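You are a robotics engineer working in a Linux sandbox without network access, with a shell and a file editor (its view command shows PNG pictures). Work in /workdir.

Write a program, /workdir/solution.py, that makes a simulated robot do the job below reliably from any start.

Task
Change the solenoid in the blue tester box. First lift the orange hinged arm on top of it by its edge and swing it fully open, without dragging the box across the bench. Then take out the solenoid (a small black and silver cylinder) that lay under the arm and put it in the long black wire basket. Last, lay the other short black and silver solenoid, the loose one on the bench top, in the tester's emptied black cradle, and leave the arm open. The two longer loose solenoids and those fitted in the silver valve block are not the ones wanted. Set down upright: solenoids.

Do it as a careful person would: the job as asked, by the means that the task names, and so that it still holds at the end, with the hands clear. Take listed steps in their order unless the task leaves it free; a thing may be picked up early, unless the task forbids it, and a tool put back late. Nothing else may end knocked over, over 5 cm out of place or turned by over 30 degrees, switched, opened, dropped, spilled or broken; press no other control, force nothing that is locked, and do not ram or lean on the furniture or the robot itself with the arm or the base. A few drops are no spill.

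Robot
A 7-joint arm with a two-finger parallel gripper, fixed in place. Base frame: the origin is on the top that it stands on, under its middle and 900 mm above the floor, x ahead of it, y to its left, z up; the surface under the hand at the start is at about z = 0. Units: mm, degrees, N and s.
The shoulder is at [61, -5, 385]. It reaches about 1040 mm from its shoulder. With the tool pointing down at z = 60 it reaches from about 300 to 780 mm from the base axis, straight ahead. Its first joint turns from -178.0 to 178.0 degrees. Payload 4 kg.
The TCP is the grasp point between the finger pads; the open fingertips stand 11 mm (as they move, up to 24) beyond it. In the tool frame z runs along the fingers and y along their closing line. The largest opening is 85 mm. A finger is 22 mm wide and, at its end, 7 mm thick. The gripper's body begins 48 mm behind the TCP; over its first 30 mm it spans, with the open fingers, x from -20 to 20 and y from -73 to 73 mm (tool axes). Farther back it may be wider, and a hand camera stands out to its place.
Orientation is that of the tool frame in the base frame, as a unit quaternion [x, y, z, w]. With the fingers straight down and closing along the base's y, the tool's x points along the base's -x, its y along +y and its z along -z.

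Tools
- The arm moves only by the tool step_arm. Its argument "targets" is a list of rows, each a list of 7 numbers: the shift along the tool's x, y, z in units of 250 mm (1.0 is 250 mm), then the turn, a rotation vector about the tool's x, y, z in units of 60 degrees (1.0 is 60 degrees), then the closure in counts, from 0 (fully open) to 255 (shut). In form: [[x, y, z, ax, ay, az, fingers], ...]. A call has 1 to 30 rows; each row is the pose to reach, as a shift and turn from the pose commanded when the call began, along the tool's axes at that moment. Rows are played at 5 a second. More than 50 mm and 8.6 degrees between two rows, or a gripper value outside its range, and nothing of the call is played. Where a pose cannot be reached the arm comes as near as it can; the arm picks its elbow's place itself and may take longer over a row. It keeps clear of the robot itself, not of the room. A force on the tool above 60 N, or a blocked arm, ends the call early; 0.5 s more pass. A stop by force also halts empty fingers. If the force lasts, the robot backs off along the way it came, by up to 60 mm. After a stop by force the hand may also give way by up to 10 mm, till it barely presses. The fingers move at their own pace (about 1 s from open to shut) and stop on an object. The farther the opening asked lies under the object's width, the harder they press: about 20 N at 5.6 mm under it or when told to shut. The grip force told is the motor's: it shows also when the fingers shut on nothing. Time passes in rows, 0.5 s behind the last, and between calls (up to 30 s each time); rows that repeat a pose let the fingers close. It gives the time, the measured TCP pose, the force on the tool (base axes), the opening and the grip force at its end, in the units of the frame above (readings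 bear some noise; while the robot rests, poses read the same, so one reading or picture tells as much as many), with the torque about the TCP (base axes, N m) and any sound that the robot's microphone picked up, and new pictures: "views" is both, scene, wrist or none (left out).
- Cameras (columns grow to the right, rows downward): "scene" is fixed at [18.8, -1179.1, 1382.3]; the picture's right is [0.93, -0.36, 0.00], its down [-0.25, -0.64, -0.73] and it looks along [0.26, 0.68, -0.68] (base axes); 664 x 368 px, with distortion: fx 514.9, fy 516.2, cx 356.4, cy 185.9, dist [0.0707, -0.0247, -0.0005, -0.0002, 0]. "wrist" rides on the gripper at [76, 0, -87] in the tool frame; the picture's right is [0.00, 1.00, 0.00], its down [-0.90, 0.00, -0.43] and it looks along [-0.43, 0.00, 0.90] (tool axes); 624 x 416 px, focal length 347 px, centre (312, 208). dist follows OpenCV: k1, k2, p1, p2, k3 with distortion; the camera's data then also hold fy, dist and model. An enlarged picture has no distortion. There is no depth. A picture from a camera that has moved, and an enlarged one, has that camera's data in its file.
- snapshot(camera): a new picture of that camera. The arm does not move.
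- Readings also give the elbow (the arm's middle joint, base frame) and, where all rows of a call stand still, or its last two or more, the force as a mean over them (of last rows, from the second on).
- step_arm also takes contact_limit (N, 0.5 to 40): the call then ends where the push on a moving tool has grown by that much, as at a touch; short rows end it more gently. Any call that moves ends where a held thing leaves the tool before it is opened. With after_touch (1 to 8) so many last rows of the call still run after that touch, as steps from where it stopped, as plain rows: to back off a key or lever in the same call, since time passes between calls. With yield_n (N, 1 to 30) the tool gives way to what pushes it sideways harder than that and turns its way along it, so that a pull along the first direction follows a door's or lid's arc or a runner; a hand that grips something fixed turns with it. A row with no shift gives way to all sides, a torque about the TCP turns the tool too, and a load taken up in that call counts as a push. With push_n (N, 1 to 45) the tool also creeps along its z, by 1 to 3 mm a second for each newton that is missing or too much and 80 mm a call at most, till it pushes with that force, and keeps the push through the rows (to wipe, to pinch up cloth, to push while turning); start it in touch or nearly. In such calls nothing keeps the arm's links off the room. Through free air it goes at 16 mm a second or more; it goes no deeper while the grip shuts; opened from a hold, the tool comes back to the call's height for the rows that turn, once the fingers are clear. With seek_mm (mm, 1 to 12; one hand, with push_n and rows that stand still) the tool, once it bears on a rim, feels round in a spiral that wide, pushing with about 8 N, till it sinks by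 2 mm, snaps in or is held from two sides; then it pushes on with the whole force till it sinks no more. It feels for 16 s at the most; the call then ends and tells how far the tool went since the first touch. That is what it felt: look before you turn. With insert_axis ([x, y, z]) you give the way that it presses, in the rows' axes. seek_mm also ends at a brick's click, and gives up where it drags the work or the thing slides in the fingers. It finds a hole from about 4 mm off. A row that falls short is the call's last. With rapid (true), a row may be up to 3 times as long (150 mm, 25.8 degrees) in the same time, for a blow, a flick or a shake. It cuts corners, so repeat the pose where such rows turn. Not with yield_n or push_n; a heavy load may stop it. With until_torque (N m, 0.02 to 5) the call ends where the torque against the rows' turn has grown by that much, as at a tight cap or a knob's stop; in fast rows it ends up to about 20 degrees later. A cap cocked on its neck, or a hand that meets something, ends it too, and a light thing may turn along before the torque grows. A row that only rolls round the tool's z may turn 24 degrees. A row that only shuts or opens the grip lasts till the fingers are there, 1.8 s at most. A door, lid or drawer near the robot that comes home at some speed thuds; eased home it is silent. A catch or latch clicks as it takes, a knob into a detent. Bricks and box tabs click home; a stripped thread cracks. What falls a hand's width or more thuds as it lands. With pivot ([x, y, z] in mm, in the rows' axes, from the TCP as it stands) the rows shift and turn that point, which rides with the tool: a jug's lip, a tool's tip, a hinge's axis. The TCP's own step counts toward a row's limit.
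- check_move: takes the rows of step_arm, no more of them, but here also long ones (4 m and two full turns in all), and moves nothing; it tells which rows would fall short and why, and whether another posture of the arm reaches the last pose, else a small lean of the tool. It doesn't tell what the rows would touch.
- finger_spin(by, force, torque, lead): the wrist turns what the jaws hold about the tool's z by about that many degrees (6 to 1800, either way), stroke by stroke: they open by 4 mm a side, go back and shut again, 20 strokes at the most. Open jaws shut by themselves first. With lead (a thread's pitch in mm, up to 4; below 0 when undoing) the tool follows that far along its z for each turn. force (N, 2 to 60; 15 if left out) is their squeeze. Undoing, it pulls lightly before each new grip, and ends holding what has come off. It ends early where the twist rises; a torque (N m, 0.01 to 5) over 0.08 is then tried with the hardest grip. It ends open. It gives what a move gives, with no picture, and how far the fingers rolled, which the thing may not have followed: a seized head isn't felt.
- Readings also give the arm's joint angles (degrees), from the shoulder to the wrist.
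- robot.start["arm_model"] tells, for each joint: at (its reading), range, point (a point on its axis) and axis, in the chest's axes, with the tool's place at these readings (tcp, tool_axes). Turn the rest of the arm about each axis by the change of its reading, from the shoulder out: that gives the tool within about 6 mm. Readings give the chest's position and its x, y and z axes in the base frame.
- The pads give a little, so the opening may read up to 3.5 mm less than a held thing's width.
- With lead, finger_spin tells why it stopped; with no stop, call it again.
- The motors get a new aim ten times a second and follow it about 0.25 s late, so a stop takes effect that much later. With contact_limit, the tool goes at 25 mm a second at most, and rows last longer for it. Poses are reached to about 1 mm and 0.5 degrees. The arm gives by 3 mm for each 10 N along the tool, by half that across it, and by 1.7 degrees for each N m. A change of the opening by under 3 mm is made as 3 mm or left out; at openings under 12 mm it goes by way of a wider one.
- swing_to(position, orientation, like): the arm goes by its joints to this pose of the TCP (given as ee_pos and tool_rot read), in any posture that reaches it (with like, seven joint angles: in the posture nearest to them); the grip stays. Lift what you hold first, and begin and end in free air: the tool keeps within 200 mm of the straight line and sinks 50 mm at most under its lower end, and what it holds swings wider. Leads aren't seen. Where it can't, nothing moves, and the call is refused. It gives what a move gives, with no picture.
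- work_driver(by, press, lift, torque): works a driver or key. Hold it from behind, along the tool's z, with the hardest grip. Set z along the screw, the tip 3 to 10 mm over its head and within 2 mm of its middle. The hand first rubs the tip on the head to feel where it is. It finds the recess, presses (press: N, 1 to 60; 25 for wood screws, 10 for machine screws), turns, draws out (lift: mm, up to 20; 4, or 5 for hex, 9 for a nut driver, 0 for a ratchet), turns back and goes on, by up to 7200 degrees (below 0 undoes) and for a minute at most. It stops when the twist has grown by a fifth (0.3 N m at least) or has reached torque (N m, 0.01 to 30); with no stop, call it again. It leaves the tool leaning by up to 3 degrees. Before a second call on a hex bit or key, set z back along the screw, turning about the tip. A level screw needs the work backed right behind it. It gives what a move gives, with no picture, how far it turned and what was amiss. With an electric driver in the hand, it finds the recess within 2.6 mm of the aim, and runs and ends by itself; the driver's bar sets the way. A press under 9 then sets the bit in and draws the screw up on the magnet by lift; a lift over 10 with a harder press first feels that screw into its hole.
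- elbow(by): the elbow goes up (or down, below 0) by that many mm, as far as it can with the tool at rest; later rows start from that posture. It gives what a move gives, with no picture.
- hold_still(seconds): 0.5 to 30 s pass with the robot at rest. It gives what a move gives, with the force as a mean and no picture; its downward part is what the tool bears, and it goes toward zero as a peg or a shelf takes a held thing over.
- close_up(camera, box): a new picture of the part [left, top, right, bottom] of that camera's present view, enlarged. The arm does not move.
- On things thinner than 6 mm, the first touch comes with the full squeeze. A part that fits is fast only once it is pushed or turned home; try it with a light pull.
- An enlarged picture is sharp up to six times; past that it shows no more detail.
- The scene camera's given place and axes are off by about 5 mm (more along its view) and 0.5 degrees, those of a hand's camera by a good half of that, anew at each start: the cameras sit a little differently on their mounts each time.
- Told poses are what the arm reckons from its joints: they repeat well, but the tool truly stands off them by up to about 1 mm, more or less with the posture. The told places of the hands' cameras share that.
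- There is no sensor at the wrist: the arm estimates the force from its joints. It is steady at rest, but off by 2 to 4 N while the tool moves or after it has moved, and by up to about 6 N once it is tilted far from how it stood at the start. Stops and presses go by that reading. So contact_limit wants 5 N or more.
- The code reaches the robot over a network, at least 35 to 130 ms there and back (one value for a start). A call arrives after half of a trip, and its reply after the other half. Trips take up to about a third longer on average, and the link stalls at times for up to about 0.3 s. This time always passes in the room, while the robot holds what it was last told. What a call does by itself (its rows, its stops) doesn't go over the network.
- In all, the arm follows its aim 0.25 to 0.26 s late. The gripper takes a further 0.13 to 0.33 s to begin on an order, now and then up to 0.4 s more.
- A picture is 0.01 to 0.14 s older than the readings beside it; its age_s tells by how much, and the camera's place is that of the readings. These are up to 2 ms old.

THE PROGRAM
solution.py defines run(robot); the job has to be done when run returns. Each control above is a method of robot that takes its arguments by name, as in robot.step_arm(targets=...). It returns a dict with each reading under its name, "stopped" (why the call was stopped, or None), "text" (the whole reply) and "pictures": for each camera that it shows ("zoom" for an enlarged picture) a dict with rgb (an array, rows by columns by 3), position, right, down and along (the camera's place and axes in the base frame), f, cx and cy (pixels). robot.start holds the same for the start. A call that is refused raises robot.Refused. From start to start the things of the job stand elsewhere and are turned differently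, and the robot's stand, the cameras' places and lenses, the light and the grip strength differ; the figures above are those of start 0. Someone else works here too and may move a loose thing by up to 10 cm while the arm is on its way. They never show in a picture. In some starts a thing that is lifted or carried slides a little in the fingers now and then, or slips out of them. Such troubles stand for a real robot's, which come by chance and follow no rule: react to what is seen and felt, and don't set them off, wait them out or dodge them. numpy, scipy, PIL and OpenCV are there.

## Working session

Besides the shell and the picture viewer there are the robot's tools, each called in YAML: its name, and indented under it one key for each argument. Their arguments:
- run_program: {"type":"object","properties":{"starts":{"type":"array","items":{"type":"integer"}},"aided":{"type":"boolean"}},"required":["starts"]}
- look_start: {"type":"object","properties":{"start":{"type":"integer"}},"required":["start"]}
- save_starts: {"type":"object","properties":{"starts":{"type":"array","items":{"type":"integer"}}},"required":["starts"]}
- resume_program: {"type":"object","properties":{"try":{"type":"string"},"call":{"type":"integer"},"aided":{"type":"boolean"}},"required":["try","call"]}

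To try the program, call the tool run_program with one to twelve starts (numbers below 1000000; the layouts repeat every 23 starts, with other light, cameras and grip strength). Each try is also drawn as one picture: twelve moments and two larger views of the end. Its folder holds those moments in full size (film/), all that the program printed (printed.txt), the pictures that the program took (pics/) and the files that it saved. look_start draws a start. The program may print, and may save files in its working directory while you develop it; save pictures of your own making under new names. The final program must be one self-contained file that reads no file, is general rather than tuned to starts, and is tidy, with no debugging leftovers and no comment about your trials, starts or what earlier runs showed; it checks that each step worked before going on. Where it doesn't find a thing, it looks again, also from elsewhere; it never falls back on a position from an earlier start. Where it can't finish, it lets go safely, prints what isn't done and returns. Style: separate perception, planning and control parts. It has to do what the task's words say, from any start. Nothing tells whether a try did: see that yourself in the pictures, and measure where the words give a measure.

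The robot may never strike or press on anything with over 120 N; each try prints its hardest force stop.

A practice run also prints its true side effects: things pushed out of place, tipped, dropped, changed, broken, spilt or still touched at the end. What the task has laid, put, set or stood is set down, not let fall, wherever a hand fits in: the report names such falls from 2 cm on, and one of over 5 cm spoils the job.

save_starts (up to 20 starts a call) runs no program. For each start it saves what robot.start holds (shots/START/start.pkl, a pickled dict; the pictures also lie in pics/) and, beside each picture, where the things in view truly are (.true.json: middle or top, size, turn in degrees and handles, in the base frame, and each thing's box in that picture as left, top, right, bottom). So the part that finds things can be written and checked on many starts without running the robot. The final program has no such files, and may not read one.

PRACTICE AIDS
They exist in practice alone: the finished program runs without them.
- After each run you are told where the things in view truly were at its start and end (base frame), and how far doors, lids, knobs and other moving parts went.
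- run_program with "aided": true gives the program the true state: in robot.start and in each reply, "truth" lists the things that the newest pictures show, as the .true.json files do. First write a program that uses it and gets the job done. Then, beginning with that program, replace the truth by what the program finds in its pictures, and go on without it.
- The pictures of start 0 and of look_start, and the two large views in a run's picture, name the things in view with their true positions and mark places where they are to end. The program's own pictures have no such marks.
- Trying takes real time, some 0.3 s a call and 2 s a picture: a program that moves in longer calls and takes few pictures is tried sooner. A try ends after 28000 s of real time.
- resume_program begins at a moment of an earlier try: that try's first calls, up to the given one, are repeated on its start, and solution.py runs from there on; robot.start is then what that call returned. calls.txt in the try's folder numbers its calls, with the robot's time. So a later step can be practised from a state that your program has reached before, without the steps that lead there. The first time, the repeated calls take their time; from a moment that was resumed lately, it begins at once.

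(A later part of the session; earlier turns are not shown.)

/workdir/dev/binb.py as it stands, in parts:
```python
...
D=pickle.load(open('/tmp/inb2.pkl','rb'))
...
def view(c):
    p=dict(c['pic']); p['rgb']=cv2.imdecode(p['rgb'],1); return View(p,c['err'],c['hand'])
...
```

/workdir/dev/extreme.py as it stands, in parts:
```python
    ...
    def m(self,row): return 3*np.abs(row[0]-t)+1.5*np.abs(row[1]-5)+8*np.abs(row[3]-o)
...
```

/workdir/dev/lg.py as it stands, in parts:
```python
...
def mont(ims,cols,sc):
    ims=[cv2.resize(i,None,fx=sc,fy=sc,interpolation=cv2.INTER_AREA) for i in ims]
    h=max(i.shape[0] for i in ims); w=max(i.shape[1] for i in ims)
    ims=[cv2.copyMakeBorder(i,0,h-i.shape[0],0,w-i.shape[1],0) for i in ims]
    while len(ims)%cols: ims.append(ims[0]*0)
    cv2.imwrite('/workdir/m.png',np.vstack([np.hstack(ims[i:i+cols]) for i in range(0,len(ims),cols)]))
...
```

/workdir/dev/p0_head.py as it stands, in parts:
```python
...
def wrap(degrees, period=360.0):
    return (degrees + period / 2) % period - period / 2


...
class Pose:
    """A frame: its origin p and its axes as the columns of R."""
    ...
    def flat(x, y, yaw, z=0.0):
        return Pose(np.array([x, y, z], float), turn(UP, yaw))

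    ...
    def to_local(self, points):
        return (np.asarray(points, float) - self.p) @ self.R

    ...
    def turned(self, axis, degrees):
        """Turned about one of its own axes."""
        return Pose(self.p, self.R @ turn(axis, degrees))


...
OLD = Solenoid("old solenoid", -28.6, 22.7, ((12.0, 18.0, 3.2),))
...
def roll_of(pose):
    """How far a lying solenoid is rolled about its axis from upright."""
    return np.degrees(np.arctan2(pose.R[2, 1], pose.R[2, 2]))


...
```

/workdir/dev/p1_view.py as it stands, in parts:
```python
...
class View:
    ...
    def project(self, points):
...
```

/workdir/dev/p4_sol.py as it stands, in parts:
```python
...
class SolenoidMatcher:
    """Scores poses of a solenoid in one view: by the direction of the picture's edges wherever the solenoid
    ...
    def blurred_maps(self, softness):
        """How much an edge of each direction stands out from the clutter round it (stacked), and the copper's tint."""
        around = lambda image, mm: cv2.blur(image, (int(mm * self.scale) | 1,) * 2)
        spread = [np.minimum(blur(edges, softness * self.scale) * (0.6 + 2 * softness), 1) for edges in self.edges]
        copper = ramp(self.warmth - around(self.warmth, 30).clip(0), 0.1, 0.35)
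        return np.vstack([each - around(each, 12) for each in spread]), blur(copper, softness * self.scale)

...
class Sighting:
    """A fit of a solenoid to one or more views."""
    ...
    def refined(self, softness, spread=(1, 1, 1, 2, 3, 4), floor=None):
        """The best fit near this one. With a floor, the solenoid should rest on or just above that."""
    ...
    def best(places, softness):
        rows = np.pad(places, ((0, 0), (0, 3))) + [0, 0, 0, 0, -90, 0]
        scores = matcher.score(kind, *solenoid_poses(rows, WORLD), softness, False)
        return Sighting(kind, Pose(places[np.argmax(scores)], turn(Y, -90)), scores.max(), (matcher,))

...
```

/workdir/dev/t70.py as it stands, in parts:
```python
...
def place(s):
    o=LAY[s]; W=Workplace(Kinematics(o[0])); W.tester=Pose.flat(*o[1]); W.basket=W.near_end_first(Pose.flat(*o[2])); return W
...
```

run_program:
  starts: [0,1,2,4,5,7,10,12,13,15,20,22]
  aided: true

```text
start 0: the program ran to its end; ended at 344 s after 157 calls; force stops 0; side effects: spare solenoid was dropped, not set down; picture: runs/048_start0/film.png
truly, at the start (base frame, mm): probe arm middle [455.0, 215.0, 115.0], turned to 0.1 degrees (shut -9.0, open 106.0); spare solenoid middle [444.0, 192.0, 94.0], turned -45.0 degrees; mesh basket top [802.0, -19.0, 5.0], turned 173.0 degrees; lock-up solenoid middle [335.0, -179.0, 16.0], turned -96.0 degrees; tester cradle top [438.0, 198.0, 79.0], turned -45.0 degrees; solenoid tester middle [438.0, 198.0, 60.0], turned -45.0 degrees; solenoid tester plug middle [617.0, 434.0, 200.0], turned -45.0 degrees; bath lid middle [205.0, 502.0, 205.0], turned -45.0 degrees; ultrasonic bath plug middle [419.0, 632.0, 270.0], turned -45.0 degrees
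truly, at the end (base frame, mm): probe arm middle [494.0, 254.0, 152.0], turned to 106.0 degrees (shut -9.0, open 106.0); spare solenoid middle [750.0, -26.0, 20.0], turned 168.0 degrees; mesh basket top [801.0, -20.0, 5.0], turned 173.0 degrees; lock-up solenoid middle [335.0, -179.0, 16.0], turned -96.0 degrees; tester cradle top [438.0, 198.0, 79.0], turned -45.0 degrees; solenoid tester middle [438.0, 198.0, 60.0], turned -45.0 degrees; mesh basket middle [801.0, -20.0, 72.0], turned 173.0 degrees; valve body bolt middle [637.0, -158.0, 4.0], turned 175.0 degrees; valve body bolt middle [632.0, -173.0, 4.0], turned 178.0 degrees; valve body bolt middle [629.0, -193.0, 4.0], turned -156.0 degrees; valve body bolt middle [631.0, -204.0, 4.0], turned 176.0 degrees; spacer sleeve middle [588.0, -222.0, 4.0], turned -45.0 degrees; filter cover middle [1130.0, -189.0, 263.0], turned -51.0 degrees; ring pliers middle [617.0, -342.0, 6.0], turned -45.0 degrees; pliers handle middle [642.0, -385.0, 6.0], turned to -0.0 degrees (shut 0.0, open 24.0)
truly, parts that move: probe arm turns from -9 (shut) to 106 (open) degrees: 0.1 at the start, 0.1 to 106 on the way, 106 at the end; tester on key slides from 0 (shut) to 2 (open) mm: -0 at the start, -0 to -0 on the way, -0 at the end; test key slides from 0 (shut) to 2 (open) mm: -0 at the start, -0 to -0 on the way, -0 at the end; pliers handle turns from 0 (shut) to 24 (open) degrees: -0 at the start, -0 to -0 on the way, -0 at the end
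Trying again: test drop.
Trying again: the solenoid slipped out of the fingers.
Trying again: the solenoid slipped out of the fingers.
The old solenoid fell into the basket; it lies upright there.
Done: the old solenoid is in the basket, the new one in the cradle, and the orange arm is open.

start 1: the program ran to its end; ended at 243 s after 116 calls; force stops 0; side effects: spare solenoid was dropped, not set down; picture: runs/048_start1/film.png
truly, at the start (base frame, mm): probe arm middle [526.0, 74.0, 115.0], turned to 0.1 degrees (shut -9.0, open 106.0); spare solenoid middle [515.0, 51.0, 94.0], turned -45.0 degrees; mesh basket top [868.0, -75.0, 5.0], turned -57.0 degrees; lock-up solenoid middle [219.0, -417.0, 16.0], turned -57.0 degrees; tester cradle top [509.0, 57.0, 79.0], turned -45.0 degrees; solenoid tester middle [509.0, 57.0, 60.0], turned -45.0 degrees; steel parts dish middle [438.0, -170.0, 21.0], turned -45.0 degrees; test key middle [509.0, -57.0, 35.0], slid to -0.0 (shut 0.0, open 2.0); tester on key middle [480.0, -29.0, 35.0], slid to -0.0 (shut 0.0, open 2.0); servo cover middle [339.0, -85.0, 6.0], turned -45.0 degrees; spacer sleeve middle [659.0, -364.0, 4.0], turned -45.0 degrees; valve body bolt middle [708.0, -300.0, 4.0], turned 175.0 degrees; valve body bolt middle [703.0, -314.0, 4.0], turned 178.0 degrees; valve body bolt middle [700.0, -334.0, 4.0], turned -156.0 degrees; valve body bolt middle [701.0, -346.0, 4.0], turned 176.0 degrees
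truly, at the end (base frame, mm): probe arm middle [564.0, 112.0, 152.0], turned to 106.0 degrees (shut -9.0, open 106.0); spare solenoid middle [904.0, -127.0, 18.0], turned 122.0 degrees; mesh basket top [868.0, -75.0, 5.0], turned -57.0 degrees; lock-up solenoid middle [219.0, -417.0, 16.0], turned -57.0 degrees; tester cradle top [509.0, 57.0, 79.0], turned -45.0 degrees; solenoid tester middle [509.0, 57.0, 60.0], turned -45.0 degrees; mesh basket middle [868.0, -75.0, 72.0], turned -57.0 degrees; valve body bolt middle [708.0, -300.0, 4.0], turned 175.0 degrees; valve body bolt middle [703.0, -314.0, 4.0], turned 178.0 degrees; valve body bolt middle [700.0, -334.0, 4.0], turned -156.0 degrees; valve body bolt middle [701.0, -346.0, 4.0], turned 176.0 degrees; solenoid tester plug middle [688.0, 292.0, 200.0], turned -45.0 degrees; filter cover middle [1201.0, -331.0, 263.0], turned -51.0 degrees; spacer sleeve middle [659.0, -364.0, 4.0], turned -45.0 degrees
truly, parts that move: probe arm turns from -9 (shut) to 106 (open) degrees: 0.1 at the start, 0.1 to 106 on the way, 106 at the end; test key slides from 0 (shut) to 2 (open) mm: -0 at the start, -0 to -0 on the way, -0 at the end; tester on key slides from 0 (shut) to 2 (open) mm: -0 at the start, -0 to -0 on the way, -0 at the end
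Trying again: test drop.
Not done: turn the old solenoid upright (it lies in the basket where the hand cannot take it).

start 2: the program ran to its end; ended at 518 s after 273 calls; force stops 0; side effects: spare solenoid was dropped, not set down; picture: runs/048_start2/film.png
truly, at the start (base frame, mm): probe arm middle [526.0, 74.0, 115.0], turned to 0.1 degrees (shut -9.0, open 106.0); spare solenoid middle [515.0, 51.0, 94.0], turned -45.0 degrees; mesh basket top [920.0, -75.0, 5.0], turned -38.0 degrees; lock-up solenoid middle [302.0, -225.0, 16.0], turned 80.0 degrees; tester cradle top [509.0, 57.0, 79.0], turned -45.0 degrees; solenoid tester middle [509.0, 57.0, 60.0], turned -45.0 degrees; test key middle [509.0, -57.0, 35.0], slid to -0.0 (shut 0.0, open 2.0); tester on key middle [480.0, -29.0, 35.0], slid to -0.0 (shut 0.0, open 2.0); solenoid tester plug middle [688.0, 292.0, 200.0], turned -45.0 degrees; steel parts dish middle [438.0, -170.0, 21.0], turned -45.0 degrees; solenoid tester cord middle [628.0, 229.0, 38.0]; servo cover middle [339.0, -85.0, 6.0], turned -45.0 degrees; funnel middle [240.0, 14.0, 63.0], turned -45.0 degrees
truly, at the end (base frame, mm): probe arm middle [564.0, 112.0, 152.0], turned to 106.0 degrees (shut -9.0, open 106.0); spare solenoid middle [862.0, -68.0, 16.0], turned 162.0 degrees; mesh basket top [920.0, -75.0, 5.0], turned -38.0 degrees; lock-up solenoid middle [302.0, -225.0, 16.0], turned 80.0 degrees; tester cradle top [509.0, 57.0, 79.0], turned -45.0 degrees; solenoid tester middle [509.0, 57.0, 60.0], turned -45.0 degrees; mesh basket middle [920.0, -75.0, 72.0], turned -38.0 degrees; solenoid tester plug middle [688.0, 292.0, 200.0], turned -45.0 degrees; valve body bolt middle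 [708.0, -300.0, 4.0], turned 175.0 degrees; test key middle [509.0, -57.0, 35.0], slid to -0.0 (shut 0.0, open 2.0); valve body bolt middle [703.0, -314.0, 4.0], turned 178.0 degrees; solenoid tester cord middle [628.0, 229.0, 38.0]; valve body bolt middle [700.0, -334.0, 4.0], turned -156.0 degrees; tester on key middle [480.0, -29.0, 35.0], slid to -0.0 (shut 0.0, open 2.0); valve body bolt middle [701.0, -346.0, 4.0], turned 176.0 degrees
truly, parts that move: probe arm turns from -9 (shut) to 106 (open) degrees: 0.1 at the start, 0.1 to 106 on the way, 106 at the end; test key slides from 0 (shut) to 2 (open) mm: -0 at the start, -0 to -0 on the way, -0 at the end; tester on key slides from 0 (shut) to 2 (open) mm: -0 at the start, -0 to -0 on the way, -0 at the end; bath heat key slides from 0 (shut) to 2 (open) mm: -0 at the start, -0 to -0 on the way, -0 at the end; bath start key slides from 0 (shut) to 2 (open) mm: -0 at the start, -0 to -0 on the way, -0 at the end; press lever turns from 0 (shut) to 126 (open) degrees: -0 at the start, -0 to -0 on the way, -0 at the end; press ram slides from 0 (shut) to 45 (open) mm: -0 at the start, -0 to -0 on the way, -0 at the end; pump hub bush slides from 0 (shut) to 15 (open) mm: 0 at the start, 0 to 0 on the way, 0 at the end
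Trying again: test drop.
Not done: turn the old solenoid upright (it lies in the basket where the hand cannot take it).

start 4: the program ran to its end; ended at 154 s after 70 calls; force stops 0; side effects: spare solenoid was dropped, not set down; picture: runs/048_start4/film.png
truly, at the start (base frame, mm): probe arm middle [597.0, 74.0, 115.0], turned to 0.1 degrees (shut -9.0, open 106.0); spare solenoid middle [586.0, 51.0, 94.0], turned -45.0 degrees; mesh basket top [916.0, -106.0, 5.0], turned -30.0 degrees; lock-up solenoid middle [294.0, -270.0, 16.0], turned -81.0 degrees; tester cradle top [580.0, 57.0, 79.0], turned -45.0 degrees; solenoid tester middle [580.0, 57.0, 60.0], turned -45.0 degrees; tester on key middle [551.0, -29.0, 35.0], slid to -0.0 (shut 0.0, open 2.0); test key middle [579.0, -57.0, 35.0], slid to -0.0 (shut 0.0, open 2.0); steel parts dish middle [509.0, -170.0, 21.0], turned -45.0 degrees
truly, at the end (base frame, mm): probe arm middle [635.0, 112.0, 152.0], turned to 106.0 degrees (shut -9.0, open 106.0); spare solenoid middle [928.0, -128.0, 18.0], turned 172.0 degrees; mesh basket top [916.0, -107.0, 5.0], turned -30.0 degrees; lock-up solenoid middle [294.0, -270.0, 16.0], turned -81.0 degrees; tester cradle top [580.0, 57.0, 79.0], turned -45.0 degrees; solenoid tester middle [580.0, 57.0, 60.0], turned -45.0 degrees; mesh basket middle [916.0, -107.0, 72.0], turned -30.0 degrees; valve body bolt middle [779.0, -300.0, 4.0], turned 175.0 degrees; valve body bolt middle [773.0, -314.0, 4.0], turned 178.0 degrees; valve body bolt middle [770.0, -334.0, 4.0], turned -156.0 degrees; test key middle [579.0, -57.0, 35.0], slid to -0.0 (shut 0.0, open 2.0); valve body bolt middle [772.0, -346.0, 4.0], turned 176.0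 degrees; spacer sleeve middle [730.0, -364.0, 4.0], turned -45.0 degrees; tester on key middle [551.0, -29.0, 35.0], slid to -0.0 (shut 0.0, open 2.0); solenoid tester plug middle [759.0, 292.0, 200.0], turned -45.0 degrees; steel parts dish middle [509.0, -170.0, 21.0], turned -45.0 degrees
truly, parts that move: probe arm turns from -9 (shut) to 106 (open) degrees: 0.1 at the start, 0.1 to 106 on the way, 106 at the end; tester on key slides from 0 (shut) to 2 (open) mm: -0 at the start, -0 to -0 on the way, -0 at the end; test key slides from 0 (shut) to 2 (open) mm: -0 at the start, -0 to -0 on the way, -0 at the end; bath heat key slides from 0 (shut) to 2 (open) mm: -0 at the start, -0 to -0 on the way, -0 at the end
Trying again: test drop.
Not done: turn the old solenoid upright (it lies in the basket where the hand cannot take it).

start 5: the program ran to its end; ended at 333 s after 136 calls; force stops 0; side effects: spare solenoid was dropped, not set down; picture: runs/048_start5/film.png
truly, at the start (base frame, mm): probe arm middle [455.0, 215.0, 115.0], turned to 0.1 degrees (shut -9.0, open 106.0); spare solenoid middle [444.0, 192.0, 94.0], turned -45.0 degrees; mesh basket top [875.0, 51.0, 5.0], turned -42.0 degrees; lock-up solenoid middle [350.0, -166.0, 16.0], turned -55.0 degrees; tester cradle top [438.0, 198.0, 79.0], turned -45.0 degrees; solenoid tester middle [438.0, 198.0, 60.0], turned -45.0 degrees; steel parts dish middle [368.0, -28.0, 21.0], turned -45.0 degrees; test key middle [438.0, 84.0, 35.0], slid to -0.0 (shut 0.0, open 2.0); tester on key middle [410.0, 113.0, 35.0], slid to -0.0 (shut 0.0, open 2.0)
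truly, at the end (base frame, mm): probe arm middle [494.0, 254.0, 152.0], turned to 106.0 degrees (shut -9.0, open 106.0); spare solenoid middle [841.0, 60.0, 19.0], turned 57.0 degrees; mesh basket top [874.0, 50.0, 5.0], turned -42.0 degrees; lock-up solenoid middle [350.0, -166.0, 16.0], turned -55.0 degrees; tester cradle top [438.0, 198.0, 79.0], turned -45.0 degrees; solenoid tester middle [438.0, 198.0, 60.0], turned -45.0 degrees; mesh basket middle [874.0, 50.0, 72.0], turned -42.0 degrees; valve body bolt middle [637.0, -158.0, 4.0], turned 175.0 degrees; filter cover middle [1130.0, -189.0, 263.0], turned -51.0 degrees; valve body bolt middle [632.0, -173.0, 4.0], turned 178.0 degrees; valve body bolt middle [629.0, -193.0, 4.0], turned -156.0 degrees; valve body bolt middle [631.0, -204.0, 4.0], turned 176.0 degrees; solenoid tester plug middle [617.0, 434.0, 200.0], turned -45.0 degrees
truly, parts that move: probe arm turns from -9 (shut) to 106 (open) degrees: 0.1 at the start, 0.1 to 106 on the way, 106 at the end; test key slides from 0 (shut) to 2 (open) mm: -0 at the start, -0 to -0 on the way, -0 at the end; tester on key slides from 0 (shut) to 2 (open) mm: -0 at the start, -0 to -0 on the way, -0 at the end; bath heat key slides from 0 (shut) to 2 (open) mm: -0 at the start, -0 to -0 on the way, -0 at the end; bath start key slides from 0 (shut) to 2 (open) mm: -0 at the start, -0 to -0 on the way, -0 at the end
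Trying again: test drop.
The old solenoid fell into the basket; it lies upright there.
Done: the old solenoid is in the basket, the new one in the cradle, and the orange arm is open.

start 7: the program ran to its end; ended at 131 s after 57 calls; force stops 0; side effects: none; picture: runs/048_start7/film.png
truly, at the start (base frame, mm): probe arm middle [562.0, 109.0, 115.0], turned to 0.1 degrees (shut -9.0, open 106.0); spare solenoid middle [550.0, 86.0, 94.0], turned -45.0 degrees; mesh basket top [890.0, -99.0, 5.0], turned -25.0 degrees; lock-up solenoid middle [173.0, -226.0, 16.0], turned 136.0 degrees; tester cradle top [544.0, 92.0, 79.0], turned -45.0 degrees; solenoid tester middle [544.0, 92.0, 60.0], turned -45.0 degrees; tester on key middle [516.0, 7.0, 35.0], slid to -0.0 (shut 0.0, open 2.0); test key middle [544.0, -22.0, 35.0], slid to -0.0 (shut 0.0, open 2.0); solenoid tester plug middle [723.0, 328.0, 200.0], turned -45.0 degrees; servo cover middle [375.0, -49.0, 6.0], turned -45.0 degrees; steel parts dish middle [474.0, -134.0, 21.0], turned -45.0 degrees; solenoid tester cord middle [664.0, 264.0, 38.0]; funnel middle [276.0, 50.0, 63.0], turned -45.0 degrees; bath lid middle [311.0, 396.0, 205.0], turned -45.0 degrees
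truly, at the end (base frame, mm): probe arm middle [600.0, 147.0, 152.0], turned to 106.0 degrees (shut -9.0, open 106.0); spare solenoid middle [801.0, -83.0, 19.0], turned -23.0 degrees; mesh basket top [890.0, -99.0, 5.0], turned -25.0 degrees; lock-up solenoid middle [173.0, -226.0, 16.0], turned 136.0 degrees; tester cradle top [544.0, 92.0, 79.0], turned -45.0 degrees; solenoid tester middle [544.0, 92.0, 60.0], turned -45.0 degrees; mesh basket middle [890.0, -99.0, 72.0], turned -25.0 degrees; valve body bolt middle [743.0, -264.0, 4.0], turned 175.0 degrees; valve body bolt middle [738.0, -279.0, 4.0], turned 178.0 degrees; test key middle [544.0, -22.0, 35.0], slid to -0.0 (shut 0.0, open 2.0); valve body bolt middle [735.0, -299.0, 4.0], turned -156.0 degrees; valve body bolt middle [737.0, -310.0, 4.0], turned 176.0 degrees; tester on key middle [516.0, 7.0, 35.0], slid to -0.0 (shut 0.0, open 2.0); spacer sleeve middle [695.0, -328.0, 4.0], turned -45.0 degrees; steel parts dish middle [474.0, -134.0, 21.0], turned -45.0 degrees; solenoid tester plug middle [723.0, 328.0, 200.0], turned -45.0 degrees
truly, parts that move: probe arm turns from -9 (shut) to 106 (open) degrees: 0.1 at the start, 0.1 to 106 on the way, 106 at the end; tester on key slides from 0 (shut) to 2 (open) mm: -0 at the start, -0 to -0 on the way, -0 at the end; test key slides from 0 (shut) to 2 (open) mm: -0 at the start, -0 to -0 on the way, -0 at the end; bath heat key slides from 0 (shut) to 2 (open) mm: -0 at the start, -0 to -0 on the way, -0 at the end; bath start key slides from 0 (shut) to 2 (open) mm: -0 at the start, -0 to -0 on the way, -0 at the end
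Trying again: the solenoid slipped out of the fingers.
The old solenoid fell into the basket; it lies upright there.
Done: the old solenoid is in the basket, the new one in the cradle, and the orange arm is open.

start 10: the program ran to its end; ended at 133 s after 60 calls; force stops 0; side effects: none; picture: runs/048_start10/film.png
truly, at the start (base frame, mm): probe arm middle [491.0, 109.0, 115.0], turned to 0.1 degrees (shut -9.0, open 106.0); spare solenoid middle [480.0, 86.0, 94.0], turned -45.0 degrees; lock-up solenoid middle [187.0, -361.0, 16.0], turned 38.0 degrees; tester cradle top [474.0, 92.0, 79.0], turned -45.0 degrees; solenoid tester middle [474.0, 92.0, 60.0], turned -45.0 degrees; test key middle [473.0, -22.0, 35.0], slid to -0.0 (shut 0.0, open 2.0); tester on key middle [445.0, 7.0, 35.0], slid to -0.0 (shut 0.0, open 2.0); steel parts dish middle [403.0, -134.0, 21.0], turned -45.0 degrees
truly, at the end (base frame, mm): probe arm middle [529.0, 147.0, 152.0], turned to 106.0 degrees (shut -9.0, open 106.0); spare solenoid middle [778.0, -29.0, 19.0], turned -62.0 degrees; mesh basket top [851.0, -83.0, 5.0], turned 130.0 degrees; lock-up solenoid middle [187.0, -361.0, 16.0], turned 38.0 degrees; tester cradle top [474.0, 92.0, 79.0], turned -45.0 degrees; solenoid tester middle [474.0, 92.0, 60.0], turned -45.0 degrees; mesh basket middle [851.0, -83.0, 72.0], turned 130.0 degrees; valve body bolt middle [673.0, -264.0, 4.0], turned 175.0 degrees; valve body bolt middle [667.0, -279.0, 4.0], turned 178.0 degrees; test key middle [473.0, -22.0, 35.0], slid to -0.0 (shut 0.0, open 2.0); valve body bolt middle [664.0, -299.0, 4.0], turned -156.0 degrees; valve body bolt middle [666.0, -310.0, 4.0], turned 176.0 degrees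; solenoid tester plug middle [653.0, 328.0, 200.0], turned -45.0 degrees; tester on key middle [445.0, 7.0, 35.0], slid to -0.0 (shut 0.0, open 2.0); spacer sleeve middle [624.0, -328.0, 4.0], turned -45.0 degrees; solenoid tester cord middle [593.0, 264.0, 38.0]
truly, parts that move: probe arm turns from -9 (shut) to 106 (open) degrees: 0.1 at the start, 0.1 to 106 on the way, 106 at the end; test key slides from 0 (shut) to 2 (open) mm: -0 at the start, -0 to -0 on the way, -0 at the end; tester on key slides from 0 (shut) to 2 (open) mm: -0 at the start, -0 to -0 on the way, -0 at the end
Trying again: test drop.
The old solenoid fell into the basket; it lies upright there.
Done: the old solenoid is in the basket, the new one in the cradle, and the orange arm is open.

start 12: the program ran to its end; ended at 176 s after 82 calls; force stops 0; side effects: spare solenoid was dropped, not set down; picture: runs/048_start12/film.png
truly, at the start (base frame, mm): probe arm middle [526.0, 74.0, 115.0], turned to 0.1 degrees (shut -9.0, open 106.0); spare solenoid middle [515.0, 51.0, 94.0], turned -45.0 degrees; mesh basket top [833.0, -171.0, 5.0], turned -59.0 degrees; lock-up solenoid middle [218.0, -186.0, 16.0], turned -138.0 degrees; tester cradle top [509.0, 57.0, 79.0], turned -45.0 degrees; solenoid tester middle [509.0, 57.0, 60.0], turned -45.0 degrees; tester on key middle [480.0, -29.0, 35.0], slid to -0.0 (shut 0.0, open 2.0); test key middle [509.0, -57.0, 35.0], slid to -0.0 (shut 0.0, open 2.0); steel parts dish middle [438.0, -170.0, 21.0], turned -45.0 degrees; servo cover middle [339.0, -85.0, 6.0], turned -45.0 degrees
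truly, at the end (base frame, mm): probe arm middle [564.0, 112.0, 152.0], turned to 106.0 degrees (shut -9.0, open 106.0); spare solenoid middle [860.0, -208.0, 19.0], turned -56.0 degrees; mesh basket top [833.0, -171.0, 5.0], turned -59.0 degrees; lock-up solenoid middle [218.0, -186.0, 16.0], turned -138.0 degrees; tester cradle top [509.0, 57.0, 79.0], turned -45.0 degrees; solenoid tester middle [509.0, 57.0, 60.0], turned -45.0 degrees; mesh basket middle [833.0, -171.0, 72.0], turned -59.0 degrees; valve body bolt middle [708.0, -300.0, 4.0], turned 175.0 degrees; valve body bolt middle [703.0, -314.0, 4.0], turned 178.0 degrees; valve body bolt middle [700.0, -334.0, 4.0], turned -156.0 degrees; valve body bolt middle [701.0, -346.0, 4.0], turned 176.0 degrees; spacer sleeve middle [659.0, -364.0, 4.0], turned -45.0 degrees; test key middle [509.0, -57.0, 35.0], slid to -0.0 (shut 0.0, open 2.0); filter cover middle [1201.0, -331.0, 263.0], turned -51.0 degrees; ring pliers middle [688.0, -483.0, 6.0], turned -45.0 degrees; tester on key middle [480.0, -29.0, 35.0], slid to -0.0 (shut 0.0, open 2.0)
truly, parts that move: probe arm turns from -9 (shut) to 106 (open) degrees: 0.1 at the start, 0.1 to 106 on the way, 106 at the end; tester on key slides from 0 (shut) to 2 (open) mm: -0 at the start, -0 to -0 on the way, -0 at the end; test key slides from 0 (shut) to 2 (open) mm: -0 at the start, -0 to -0 on the way, -0 at the end; bath heat key slides from 0 (shut) to 2 (open) mm: -0 at the start, -0 to -0 on the way, -0 at the end; bath start key slides from 0 (shut) to 2 (open) mm: -0 at the start, -0 to -0 on the way, -0 at the end; pliers handle turns from 0 (shut) to 24 (open) degrees: -0 at the start, -0 to -0 on the way, -0 at the end
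Trying again: test drop.
The old solenoid fell into the basket; it lies upright there.
Done: the old solenoid is in the basket, the new one in the cradle, and the orange arm is open.

start 13: the program ran to its end; ended at 122 s after 60 calls; force stops 0; side effects: spare solenoid was dropped, not set down; picture: runs/048_start13/film.png
truly, at the start (base frame, mm): probe arm middle [562.0, 39.0, 115.0], turned to 0.1 degrees (shut -9.0, open 106.0); spare solenoid middle [550.0, 15.0, 94.0], turned -45.0 degrees; mesh basket top [914.0, -174.0, 5.0], turned -30.0 degrees; lock-up solenoid middle [202.0, -391.0, 16.0], turned 91.0 degrees; tester cradle top [544.0, 21.0, 79.0], turned -45.0 degrees; solenoid tester middle [544.0, 21.0, 60.0], turned -45.0 degrees; steel parts dish middle [474.0, -205.0, 21.0], turned -45.0 degrees; servo cover middle [375.0, -120.0, 6.0], turned -45.0 degrees
truly, at the end (base frame, mm): probe arm middle [600.0, 77.0, 152.0], turned to 106.0 degrees (shut -9.0, open 106.0); spare solenoid middle [774.0, -117.0, 15.0], turned -31.0 degrees; mesh basket top [913.0, -174.0, 5.0], turned -30.0 degrees; lock-up solenoid middle [202.0, -391.0, 16.0], turned 91.0 degrees; tester cradle top [544.0, 21.0, 79.0], turned -45.0 degrees; solenoid tester middle [544.0, 21.0, 60.0], turned -45.0 degrees; mesh basket middle [913.0, -174.0, 72.0], turned -30.0 degrees; test key middle [544.0, -92.0, 35.0], slid to -0.0 (shut 0.0, open 2.0); valve body bolt middle [743.0, -335.0, 4.0], turned 175.0 degrees; valve body bolt middle [738.0, -349.0, 4.0], turned 178.0 degrees; tester on key middle [516.0, -64.0, 35.0], slid to -0.0 (shut 0.0, open 2.0); valve body bolt middle [735.0, -369.0, 4.0], turned -156.0 degrees; valve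 body bolt middle [737.0, -381.0, 4.0], turned 176.0 degrees; solenoid tester plug middle [723.0, 257.0, 200.0], turned -45.0 degrees; steel parts dish middle [474.0, -205.0, 21.0], turned -45.0 degrees; solenoid tester cord middle [664.0, 193.0, 38.0]
truly, parts that move: probe arm turns from -9 (shut) to 106 (open) degrees: 0.1 at the start, 0.1 to 106 on the way, 106 at the end; tester on key slides from 0 (shut) to 2 (open) mm: -0 at the start, -0 to -0 on the way, -0 at the end; test key slides from 0 (shut) to 2 (open) mm: -0 at the start, -0 to -0 on the way, -0 at the end
Trying again: test drop.
Not done: turn the old solenoid upright (it lies in the basket where the hand cannot take it).

start 15: the program ran to its end; ended at 461 s after 194 calls; force stops 0; side effects: none; picture: runs/048_start15/film.png
truly, at the start (base frame, mm): probe arm middle [526.0, 74.0, 115.0], turned to 0.1 degrees (shut -9.0, open 106.0); spare solenoid middle [515.0, 51.0, 94.0], turned -45.0 degrees; lock-up solenoid middle [148.0, -318.0, 16.0], turned 2.0 degrees; tester cradle top [509.0, 57.0, 79.0], turned -45.0 degrees; solenoid tester middle [509.0, 57.0, 60.0], turned -45.0 degrees; bath lid middle [276.0, 361.0, 205.0], turned -45.0 degrees; ultrasonic bath plug middle [490.0, 490.0, 270.0], turned -45.0 degrees; ultrasonic bath middle [276.0, 361.0, 93.0], turned -45.0 degrees; bath heat key middle [280.0, 224.0, 45.0], slid to -0.0 (shut 0.0, open 2.0); bath start key middle [252.0, 252.0, 45.0], slid to -0.0 (shut 0.0, open 2.0); ultrasonic bath cord middle [447.0, 474.0, 68.0]; solenoid tester plug middle [688.0, 292.0, 200.0], turned -45.0 degrees; lid middle [205.0, 629.0, 216.0], turned -45.0 degrees
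truly, at the end (base frame, mm): probe arm middle [564.0, 112.0, 152.0], turned to 106.0 degrees (shut -9.0, open 106.0); spare solenoid middle [856.0, -35.0, 19.0], turned -62.0 degrees; mesh basket top [883.0, -97.0, 5.0], turned 118.0 degrees; lock-up solenoid middle [148.0, -318.0, 16.0], turned 2.0 degrees; tester cradle top [509.0, 57.0, 79.0], turned -45.0 degrees; solenoid tester middle [509.0, 57.0, 60.0], turned -45.0 degrees; mesh basket middle [883.0, -97.0, 72.0], turned 118.0 degrees; solenoid tester plug middle [688.0, 292.0, 200.0], turned -45.0 degrees; test key middle [509.0, -57.0, 35.0], slid to -0.0 (shut 0.0, open 2.0); valve body bolt middle [708.0, -300.0, 4.0], turned 175.0 degrees; valve body bolt middle [703.0, -314.0, 4.0], turned 178.0 degrees; tester on key middle [480.0, -29.0, 35.0], slid to -0.0 (shut 0.0, open 2.0); solenoid tester cord middle [629.0, 228.0, 38.0]; valve body bolt middle [699.0, -334.0, 4.0], turned -156.0 degrees; valve body bolt middle [701.0, -346.0, 4.0], turned 176.0 degrees
truly, parts that move: probe arm turns from -9 (shut) to 106 (open) degrees: 0.1 at the start, 0.1 to 106 on the way, 106 at the end; bath heat key slides from 0 (shut) to 2 (open) mm: -0 at the start, -0 to -0 on the way, -0 at the end; bath start key slides from 0 (shut) to 2 (open) mm: -0 at the start, -0 to -0 on the way, -0 at the end; tester on key slides from 0 (shut) to 2 (open) mm: -0 at the start, -0 to -0 on the way, -0 at the end; test key slides from 0 (shut) to 2 (open) mm: -0 at the start, -0 to -0 on the way, -0 at the end
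Trying again: test drop.
Trying again: the basket is no longer where it was.
Done: the old solenoid is in the basket, the new one in the cradle, and the orange arm is open.

start 20: the program ran to its end; ended at 132 s after 62 calls; force stops 0; side effects: spare solenoid was dropped, not set down; picture: runs/048_start20/film.png
truly, at the start (base frame, mm): probe arm middle [526.0, 74.0, 115.0], turned to 0.1 degrees (shut -9.0, open 106.0); spare solenoid middle [515.0, 51.0, 94.0], turned -45.0 degrees; mesh basket top [819.0, -160.0, 5.0], turned 122.0 degrees; lock-up solenoid middle [480.0, -382.0, 16.0], turned -89.0 degrees; tester cradle top [509.0, 57.0, 79.0], turned -45.0 degrees; solenoid tester middle [509.0, 57.0, 60.0], turned -45.0 degrees; solenoid tester plug middle [688.0, 292.0, 200.0], turned -45.0 degrees; ultrasonic bath plug middle [490.0, 490.0, 270.0], turned -45.0 degrees; bath lid middle [276.0, 361.0, 205.0], turned -45.0 degrees; solenoid tester cord middle [629.0, 228.0, 38.0]; tester on key middle [480.0, -29.0, 35.0], slid to -0.0 (shut 0.0, open 2.0)
truly, at the end (base frame, mm): probe arm middle [564.0, 112.0, 152.0], turned to 106.0 degrees (shut -9.0, open 106.0); spare solenoid middle [728.0, -41.0, 18.0], turned -72.0 degrees; mesh basket top [819.0, -160.0, 5.0], turned 122.0 degrees; lock-up solenoid middle [480.0, -382.0, 16.0], turned -89.0 degrees; tester cradle top [509.0, 57.0, 79.0], turned -45.0 degrees; solenoid tester middle [509.0, 57.0, 60.0], turned -45.0 degrees; mesh basket middle [819.0, -160.0, 72.0], turned 122.0 degrees; test key middle [509.0, -57.0, 35.0], slid to -0.0 (shut 0.0, open 2.0); tester on key middle [480.0, -29.0, 35.0], slid to -0.0 (shut 0.0, open 2.0); valve body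 bolt middle [708.0, -300.0, 4.0], turned 175.0 degrees; valve body bolt middle [703.0, -314.0, 4.0], turned 178.0 degrees; solenoid tester plug middle [688.0, 292.0, 200.0], turned -45.0 degrees; valve body bolt middle [699.0, -334.0, 4.0], turned -156.0 degrees; valve body bolt middle [701.0, -346.0, 4.0], turned 176.0 degrees; steel parts dish middle [438.0, -170.0, 21.0], turned -45.0 degrees; solenoid tester cord middle [629.0, 228.0, 38.0]
truly, parts that move: probe arm turns from -9 (shut) to 106 (open) degrees: 0.1 at the start, 0.1 to 106 on the way, 106 at the end; tester on key slides from 0 (shut) to 2 (open) mm: -0 at the start, -0 to -0 on the way, -0 at the end; test key slides from 0 (shut) to 2 (open) mm: -0 at the start, -0 to -0 on the way, -0 at the end; pliers handle turns from 0 (shut) to 24 (open) degrees: -0 at the start, -0 to -0 on the way, -0 at the end
Trying again: test drop.
Not done: turn the old solenoid upright (it lies in the basket where the hand cannot take it).

start 22: the program ran to its end; ended at 168 s after 81 calls; force stops 0; side effects: spare solenoid was dropped, not set down; picture: runs/048_start22/film.png
truly, at the start (base frame, mm): probe arm middle [370.0, 474.0, 115.0], turned to 0.1 degrees (shut -9.0, open 106.0); spare solenoid middle [378.0, 450.0, 94.0], turned 0.0 degrees; mesh basket top [779.0, 474.0, 5.0], turned -171.0 degrees; lock-up solenoid middle [367.0, 100.0, 16.0], turned -127.0 degrees; tester cradle top [370.0, 450.0, 79.0], turned 0.0 degrees; solenoid tester middle [370.0, 450.0, 60.0], turned 0.0 degrees; tester on key middle [410.0, 369.0, 35.0], slid to -0.0 (shut 0.0, open 2.0); test key middle [450.0, 369.0, 35.0], slid to -0.0 (shut 0.0, open 2.0)
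truly, at the end (base frame, mm): probe arm middle [370.0, 528.0, 152.0], turned to 106.0 degrees (shut -9.0, open 106.0); spare solenoid middle [758.0, 445.0, 15.0], turned -140.0 degrees; mesh basket top [779.0, 474.0, 5.0], turned -172.0 degrees; lock-up solenoid middle [367.0, 100.0, 16.0], turned -127.0 degrees; tester cradle top [370.0, 450.0, 79.0], turned 0.0 degrees; solenoid tester middle [370.0, 450.0, 60.0], turned 0.0 degrees; mesh basket middle [779.0, 474.0, 72.0], turned -172.0 degrees; valve body bolt middle [763.0, 339.0, 4.0], turned -140.0 degrees; valve body bolt middle [769.0, 325.0, 4.0], turned -137.0 degrees; valve body bolt middle [781.0, 308.0, 4.0], turned -111.0 degrees; valve body bolt middle [790.0, 301.0, 4.0], turned -139.0 degrees; spacer sleeve middle [773.0, 259.0, 4.0], turned 0.0 degrees; test key middle [450.0, 369.0, 35.0], slid to -0.0 (shut 0.0, open 2.0); tester on key middle [410.0, 369.0, 35.0], slid to -0.0 (shut 0.0, open 2.0); steel parts dish middle [480.0, 240.0, 21.0], turned 0.0 degrees; ring pliers middle [878.0, 194.0, 6.0], turned 0.0 degrees
truly, parts that move: probe arm turns from -9 (shut) to 106 (open) degrees: 0.1 at the start, 0.1 to 106 on the way, 106 at the end; tester on key slides from 0 (shut) to 2 (open) mm: -0 at the start, -0 to -0 on the way, -0 at the end; test key slides from 0 (shut) to 2 (open) mm: -0 at the start, -0 to -0 on the way, -0 at the end; bath heat key slides from 0 (shut) to 2 (open) mm: -0 at the start, -0 to -0 on the way, -0 at the end; bath start key slides from 0 (shut) to 2 (open) mm: -0 at the start, -0 to -0 on the way, -0 at the end; pump hub bush slides from 0 (shut) to 15 (open) mm: 0 at the start, 0 to 0 on the way, 0 at the end; pliers handle turns from 0 (shut) to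 24 (open) degrees: -0 at the start, -0 to -0 on the way, -0 at the end
Trying again: the solenoid slipped out of the fingers.
Trying again: test drop.
The old solenoid fell into the basket; it lies upright there.
Done: the old solenoid is in the basket, the new one in the cradle, and the orange arm is open.
```

```bash
cd /workdir/dev; cat > t87.py <<'E'
from t70 import *
import re
nums=lambda s:list(map(float,re.findall(r'-?\d+\.?\d*',s)))
for run in sys.argv[1:]:
    lines=open(f'/workdir/runs/{run}/debug.txt').read().split('\n'); B=place(int(run.split('start')[1].split('_')[0])%23).basket
    print('==',run); on=not any('SETBACK' in l for l in lines); best=None; out=[]
    for l in lines:
        if 'SETBACK' in l: on=True
        if not on: continue
        if l.startswith('  stroke '):
            q=nums(l); best=q if best is None or q[-1]<best[-1] else best; continue
        if best: out.append(f'   plan left{best[0]:.0f} op{best[1]:.0f} {best[3:8]} ex {best[-1]}'); best=None
        if 'truth spare' in l:
            q=nums(l)
            if q[2]<45: out.append(f'T {B.to_local(q[:3]).round()} yaw {wrap(q[3]-B.yaw):.0f} tilt {q[4]:.0f}')
        elif l.startswith('fit wrist old 35'):
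            q=nums(l)[1:]; out.append(f' fit {B.to_local(q[:3]).round()} yaw {wrap(q[3]-B.yaw):.0f} p{q[4]:.0f} r{q[5]:.0f} s{q[6]:.0f}')
        elif l.startswith(('stroke short','pressed','stroked','SETBACK','grasp','stop')): out.append('   '+l[:70])
    if best: out.append(f'   plan left{best[0]:.0f} op{best[1]:.0f} {best[3:8]} ex {best[-1]}')
    print('\n'.join(out[:int(os.environ.get('N',22))] if (os:=__import__('os')) else 0))
E
N=20 python t87.py 048_start1 048_start2 048_start4 048_start13 048_start20 048_start22
```

```text
== 048_start1
   SETBACK test drop
 fit [-106.    7.   24.] yaw -60 p12 r160 s7
 fit [-350. -238.   98.] yaw -165 p-11 r-140 s27
 fit [-260. -240.   99.] yaw 10 p-11 r172 s26
 fit [62.  7. 17.] yaw -178 p-0 r-88 s33
   plan left30 op60 [-1.1, -30.9, 17.3, -19.1, -2.8] ex 10.7
   grasp inf None None
== 048_start2
   SETBACK test drop
 fit [-60.  -4.  17.] yaw 130 p3 r82 s19
 fit [-448. -154.   98.] yaw -94 p-8 r146 s27
 fit [-462.   -6.   20.] yaw 140 p6 r172 s17
 fit [-54. -26.  24.] yaw -151 p-14 r179 s28
 fit [-41.  98.  19.] yaw -9 p-7 r-146 s20
   plan left150 op0 [-0.3, -21.2, 1.4, -24.8, -5.7] ex 0.23
   stroke short 0.48 [-1.1 1.0 -2.1] 0.00
   pressed [1.2 0.2 3.4] [-2.9 0.3 0.2]
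T [-52. -29.  20.] yaw -152 tilt 146
   stroked [1.1 -0.7 2.7] [-2.7 2.7 5.0] 12.3
T [-52. -29.  16.] yaw -161 tilt 96
 fit [-54. -33.  18.] yaw -161 p-3 r91 s44
   grasp inf None None
== 048_start4
   SETBACK test drop
 fit [-84.  22.  24.] yaw -54 p1 r173 s10
 fit [ 21. -12.  17.] yaw -159 p0 r-65 s36
   plan left30 op60 [-1.2, -36.9, 7.9, -21.0, 2.1] ex 17.8
   grasp inf None None
== 048_start13
   SETBACK test drop
 fit [-103.   23.   24.] yaw -54 p4 r178 s9
 fit [-149.  -24.   17.] yaw -3 p-1 r-91 s35
   plan left60 op85 [-0.7, -6.3, 3.3, -7.1, 10.4] ex 53.6
   grasp inf None None
== 048_start20
   SETBACK test drop
 fit [-67. -59.  20.] yaw 82 p-6 r-165 s6
 fit [-148.  -21.   17.] yaw -14 p2 r-60 s48
   plan left30 op85 [-8.2, 2.5, 0.3, -11.6, 10.4] ex 14.3
   grasp inf None None
== 048_start22
   SETBACK the solenoid slipped out of the fingers
 fit [-393.   39.   92.] yaw -11 p-1 r0 s53
T [-27. -25.  15.] yaw -149 tilt 108
   SETBACK test drop
 fit [-107.  -11.   22.] yaw 61 p4 r-128 s9
 fit [-32. -22.  16.] yaw -150 p0 r10 s32
```

```bash
cd /workdir/dev; export OMP_NUM_THREADS=1 OPENBLAS_NUM_THREADS=1; N=14 python t87.py 048_start0 048_start5 048_start12 048_start15 | cut -c1-90; grep -B1 "fit wrist old 35" ../runs/048_start22/debug.txt | tail -3;  grep -B1 "fit wrist old 35" ../runs/048_start2/debug.txt | tail -12 | cut -c1-80; time python mkinb.py | head -2
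```

```text
== 048_start0
   SETBACK test drop
 fit [-81. -21.  24.] yaw 36 p4 r-165 s16
 fit [-111.  -34.   17.] yaw -175 p-1 r92 s48
   grasp 274.0 35.2 [-9.9 6.4 -93.4]
   grasp 274.0 35.2 [-9.9 6.4 -93.4]
T [-107.  -31.   16.] yaw -176 tilt 90
T [-103.  -20.   15.] yaw -172 tilt 108
   stop stopped in row 8: the held thing left the tool; the commande [703
   SETBACK the solenoid slipped out of the fingers
 fit [-104.  -22.   17.] yaw -173 p5 r91 s41
   plan left30 op0 [-0.1, 0.0, -8.2, -24.4, -10.5] ex 0.08
   stroke short 0.17 [-0.2 -0.3 0.2] 0.00
   pressed [0.2 0.3 0.7] [0.1 0.2 1.2]
T [-104.  -31.   17.] yaw 178 tilt 84
== 048_start5
   SETBACK test drop
 fit [-95.  10.  24.] yaw -59 p5 r176 s16
 fit [-5. -9. 17.] yaw 101 p-0 r101 s31
   plan left60 op60 [-0.0, -30.8, -4.2, -20.2, -1.7] ex 2.2
   stroke short 0.60 [-1.4 -0.3 0.1] 59.6
   pressed [0.4 0.9 1.6] [-1.2 -0.3 2.2]
T [ -9. -13.  17.] yaw 100 tilt 79
   stroked [0.1 -0.2 -0.8] [0.5 -1.0 0.5] 17.1
T [ -2. -12.  15.] yaw 99 tilt 108
 fit [-4. -9. 16.] yaw 97 p1 r87 s35
   plan left60 op0 [0.5, -25.1, -4.8, -20.6, -4.7] ex 0.3
   stroke short 0.52 [-1.1 -0.7 0.1] 0.00
   pressed [0.4 -0.2 0.6] [-0.5 -0.9 2.0]
T [ -8. -12.  17.] yaw 100 tilt 83
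== 048_start12
   SETBACK test drop
 fit [-81. -14.  25.] yaw 126 p-5 r153 s8
 fit [48. 11. 17.] yaw 4 p-0 r-30 s47
   plan left0 op0 [0.2, -11.3, 10.2, -22.0, -3.3] ex 0.22
   stroke short 0.92 [0.1 -0.5 0.2] 0.00
   pressed [0.3 0.4 1.8] [-0.8 -0.8 5.1]
T [46.  5. 19.] yaw 4 tilt 0
   stroked [1.0 0.1 1.9] [-1.2 1.6 5.3] 12.5
 fit [49.  6. 17.] yaw 4 p-1 r-1 s43
== 048_start15
   SETBACK test drop
 fit [-74. -17.  25.] yaw 59 p-10 r-165 s9
 fit [-33.  16.  19.] yaw 159 p-2 r-90 s34
   plan left60 op0 [1.6, -15.0, 13.1, -26.9, -6.1] ex 0.55
   stroke short 0.55 [-0.6 -1.5 -1.8] 0.00
   pressed [0.3 0.3 1.8] [0.6 0.1 1.0]
T [-32.  18.  17.] yaw 162 tilt 80
   stroked [0.3 0.1 1.6] [-1.0 0.0 2.7] 12.8
T [-32.  16.  16.] yaw 161 tilt 90
 fit [-32.  19.  18.] yaw 161 p-3 r-91 s35
   plan left60 op0 [-3.8, -16.6, 13.1, -24.3, -3.1] ex 0.57
   stroke short 0.20 [0.5 -1.3 -0.3] 0.00
   pressed [0.4 -0.0 1.4] [-0.2 -2.1 0.1]
T [-31.  22.  17.] yaw 160 tilt 72
--
  #80 t=None close_up wrist
fit wrist old 35 [753.0 446.8 16.4] -141.1 0.37 9.94 31.5
fit wrist old 35 [471.8 73.0 98.3] -131.6 -7.75 145.6 27.2
--
  #94 t=None close_up wrist
fit wrist old 35 [551.3 199.3 19.8] 103.1 5.98 172.1 16.6
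--
  #118 t=None close_up wrist
fit wrist old 35 [862.3 -64.6 24.2] 171.9 -14.5 179.4 27.8
  #120 t=None close_up wrist
fit wrist old 35 [948.6 26.2 19.3] -46.7 -7.00 -146.2 19.6
--
  #272 t=None close_up wrist
fit wrist old 35 [858.6 -70.6 18.3] 161.8 -3.32 91.2 44.5
273 553
Counter({0: 106, 105: 53, 90: 41, 60: 25, 30: 24, 150: 24})
real	0m14.663s
user	0m12.189s
sys	0m1.295s
```

```bash
cd /workdir/dev; export OMP_NUM_THREADS=1 OPENBLAS_NUM_THREADS=1; cat > t88.py <<'E'
from binb import *
ims=[]
for run,n,P in (('048_start22',80,Pose.flat(753,446.8,-141.1,16.4)),('048_start2',118,Pose.flat(862.3,-64.6,171.9,16.4))):
    c=[c for c in D['pos'] if c['run']==run and c['n']==n][0]; v=view(c); m=SolenoidMatcher(v,P.p,True); print(c['t']['tilt'])
    for r in range(-180,180,20):
        s=Sighting(OLD,P.turned(X,r),0,(m,)).refined(0.6,(1,1,1,2,3,2),4.5).refined(0.4,(1,1,1,2,3,2),4.5)
        print((round(roll_of(s.pose)),round(s.score)),end=' ')
    px=v.project(P.p); e,cp=m.blurred_maps(0.4)
    cr=lambda im: cv2.resize(cv2.getRectSubPix(im,(220,220),tuple(map(float,px))),(480,480),interpolation=cv2.INTER_CUBIC)
    g=lambda x: cv2.cvtColor(np.clip(x*255,0,255).astype(np.uint8),cv2.COLOR_GRAY2BGR)
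    ims+=[cr(np.ascontiguousarray(v.rgb[:,:,::-1])),cr(g(cp)),cr(g(np.max(m.edges,0)))]
mont(ims,3,1)
E
python t88.py
```

```text
108
(-174, 25) (-169, 25) (-146, 25) (-116, 29) (-97, 31) (-76, 27) (-66, 30) (-40, 27) (-21, 26) (0, 27) (21, 28) (37, 26) (65, 23) (81, 24) (100, 25) (115, 27) (140, 23) (151, 24) 163
(179, 23) (-159, 23) (-143, 24) (-118, 25) (-101, 23) (-82, 21) (-55, 24) (-40, 23) (-14, 25) (1, 26) (16, 25) (38, 22) (65, 22) (82, 22) (100, 22) (117, 23) (135, 24) (164, 25) 
```

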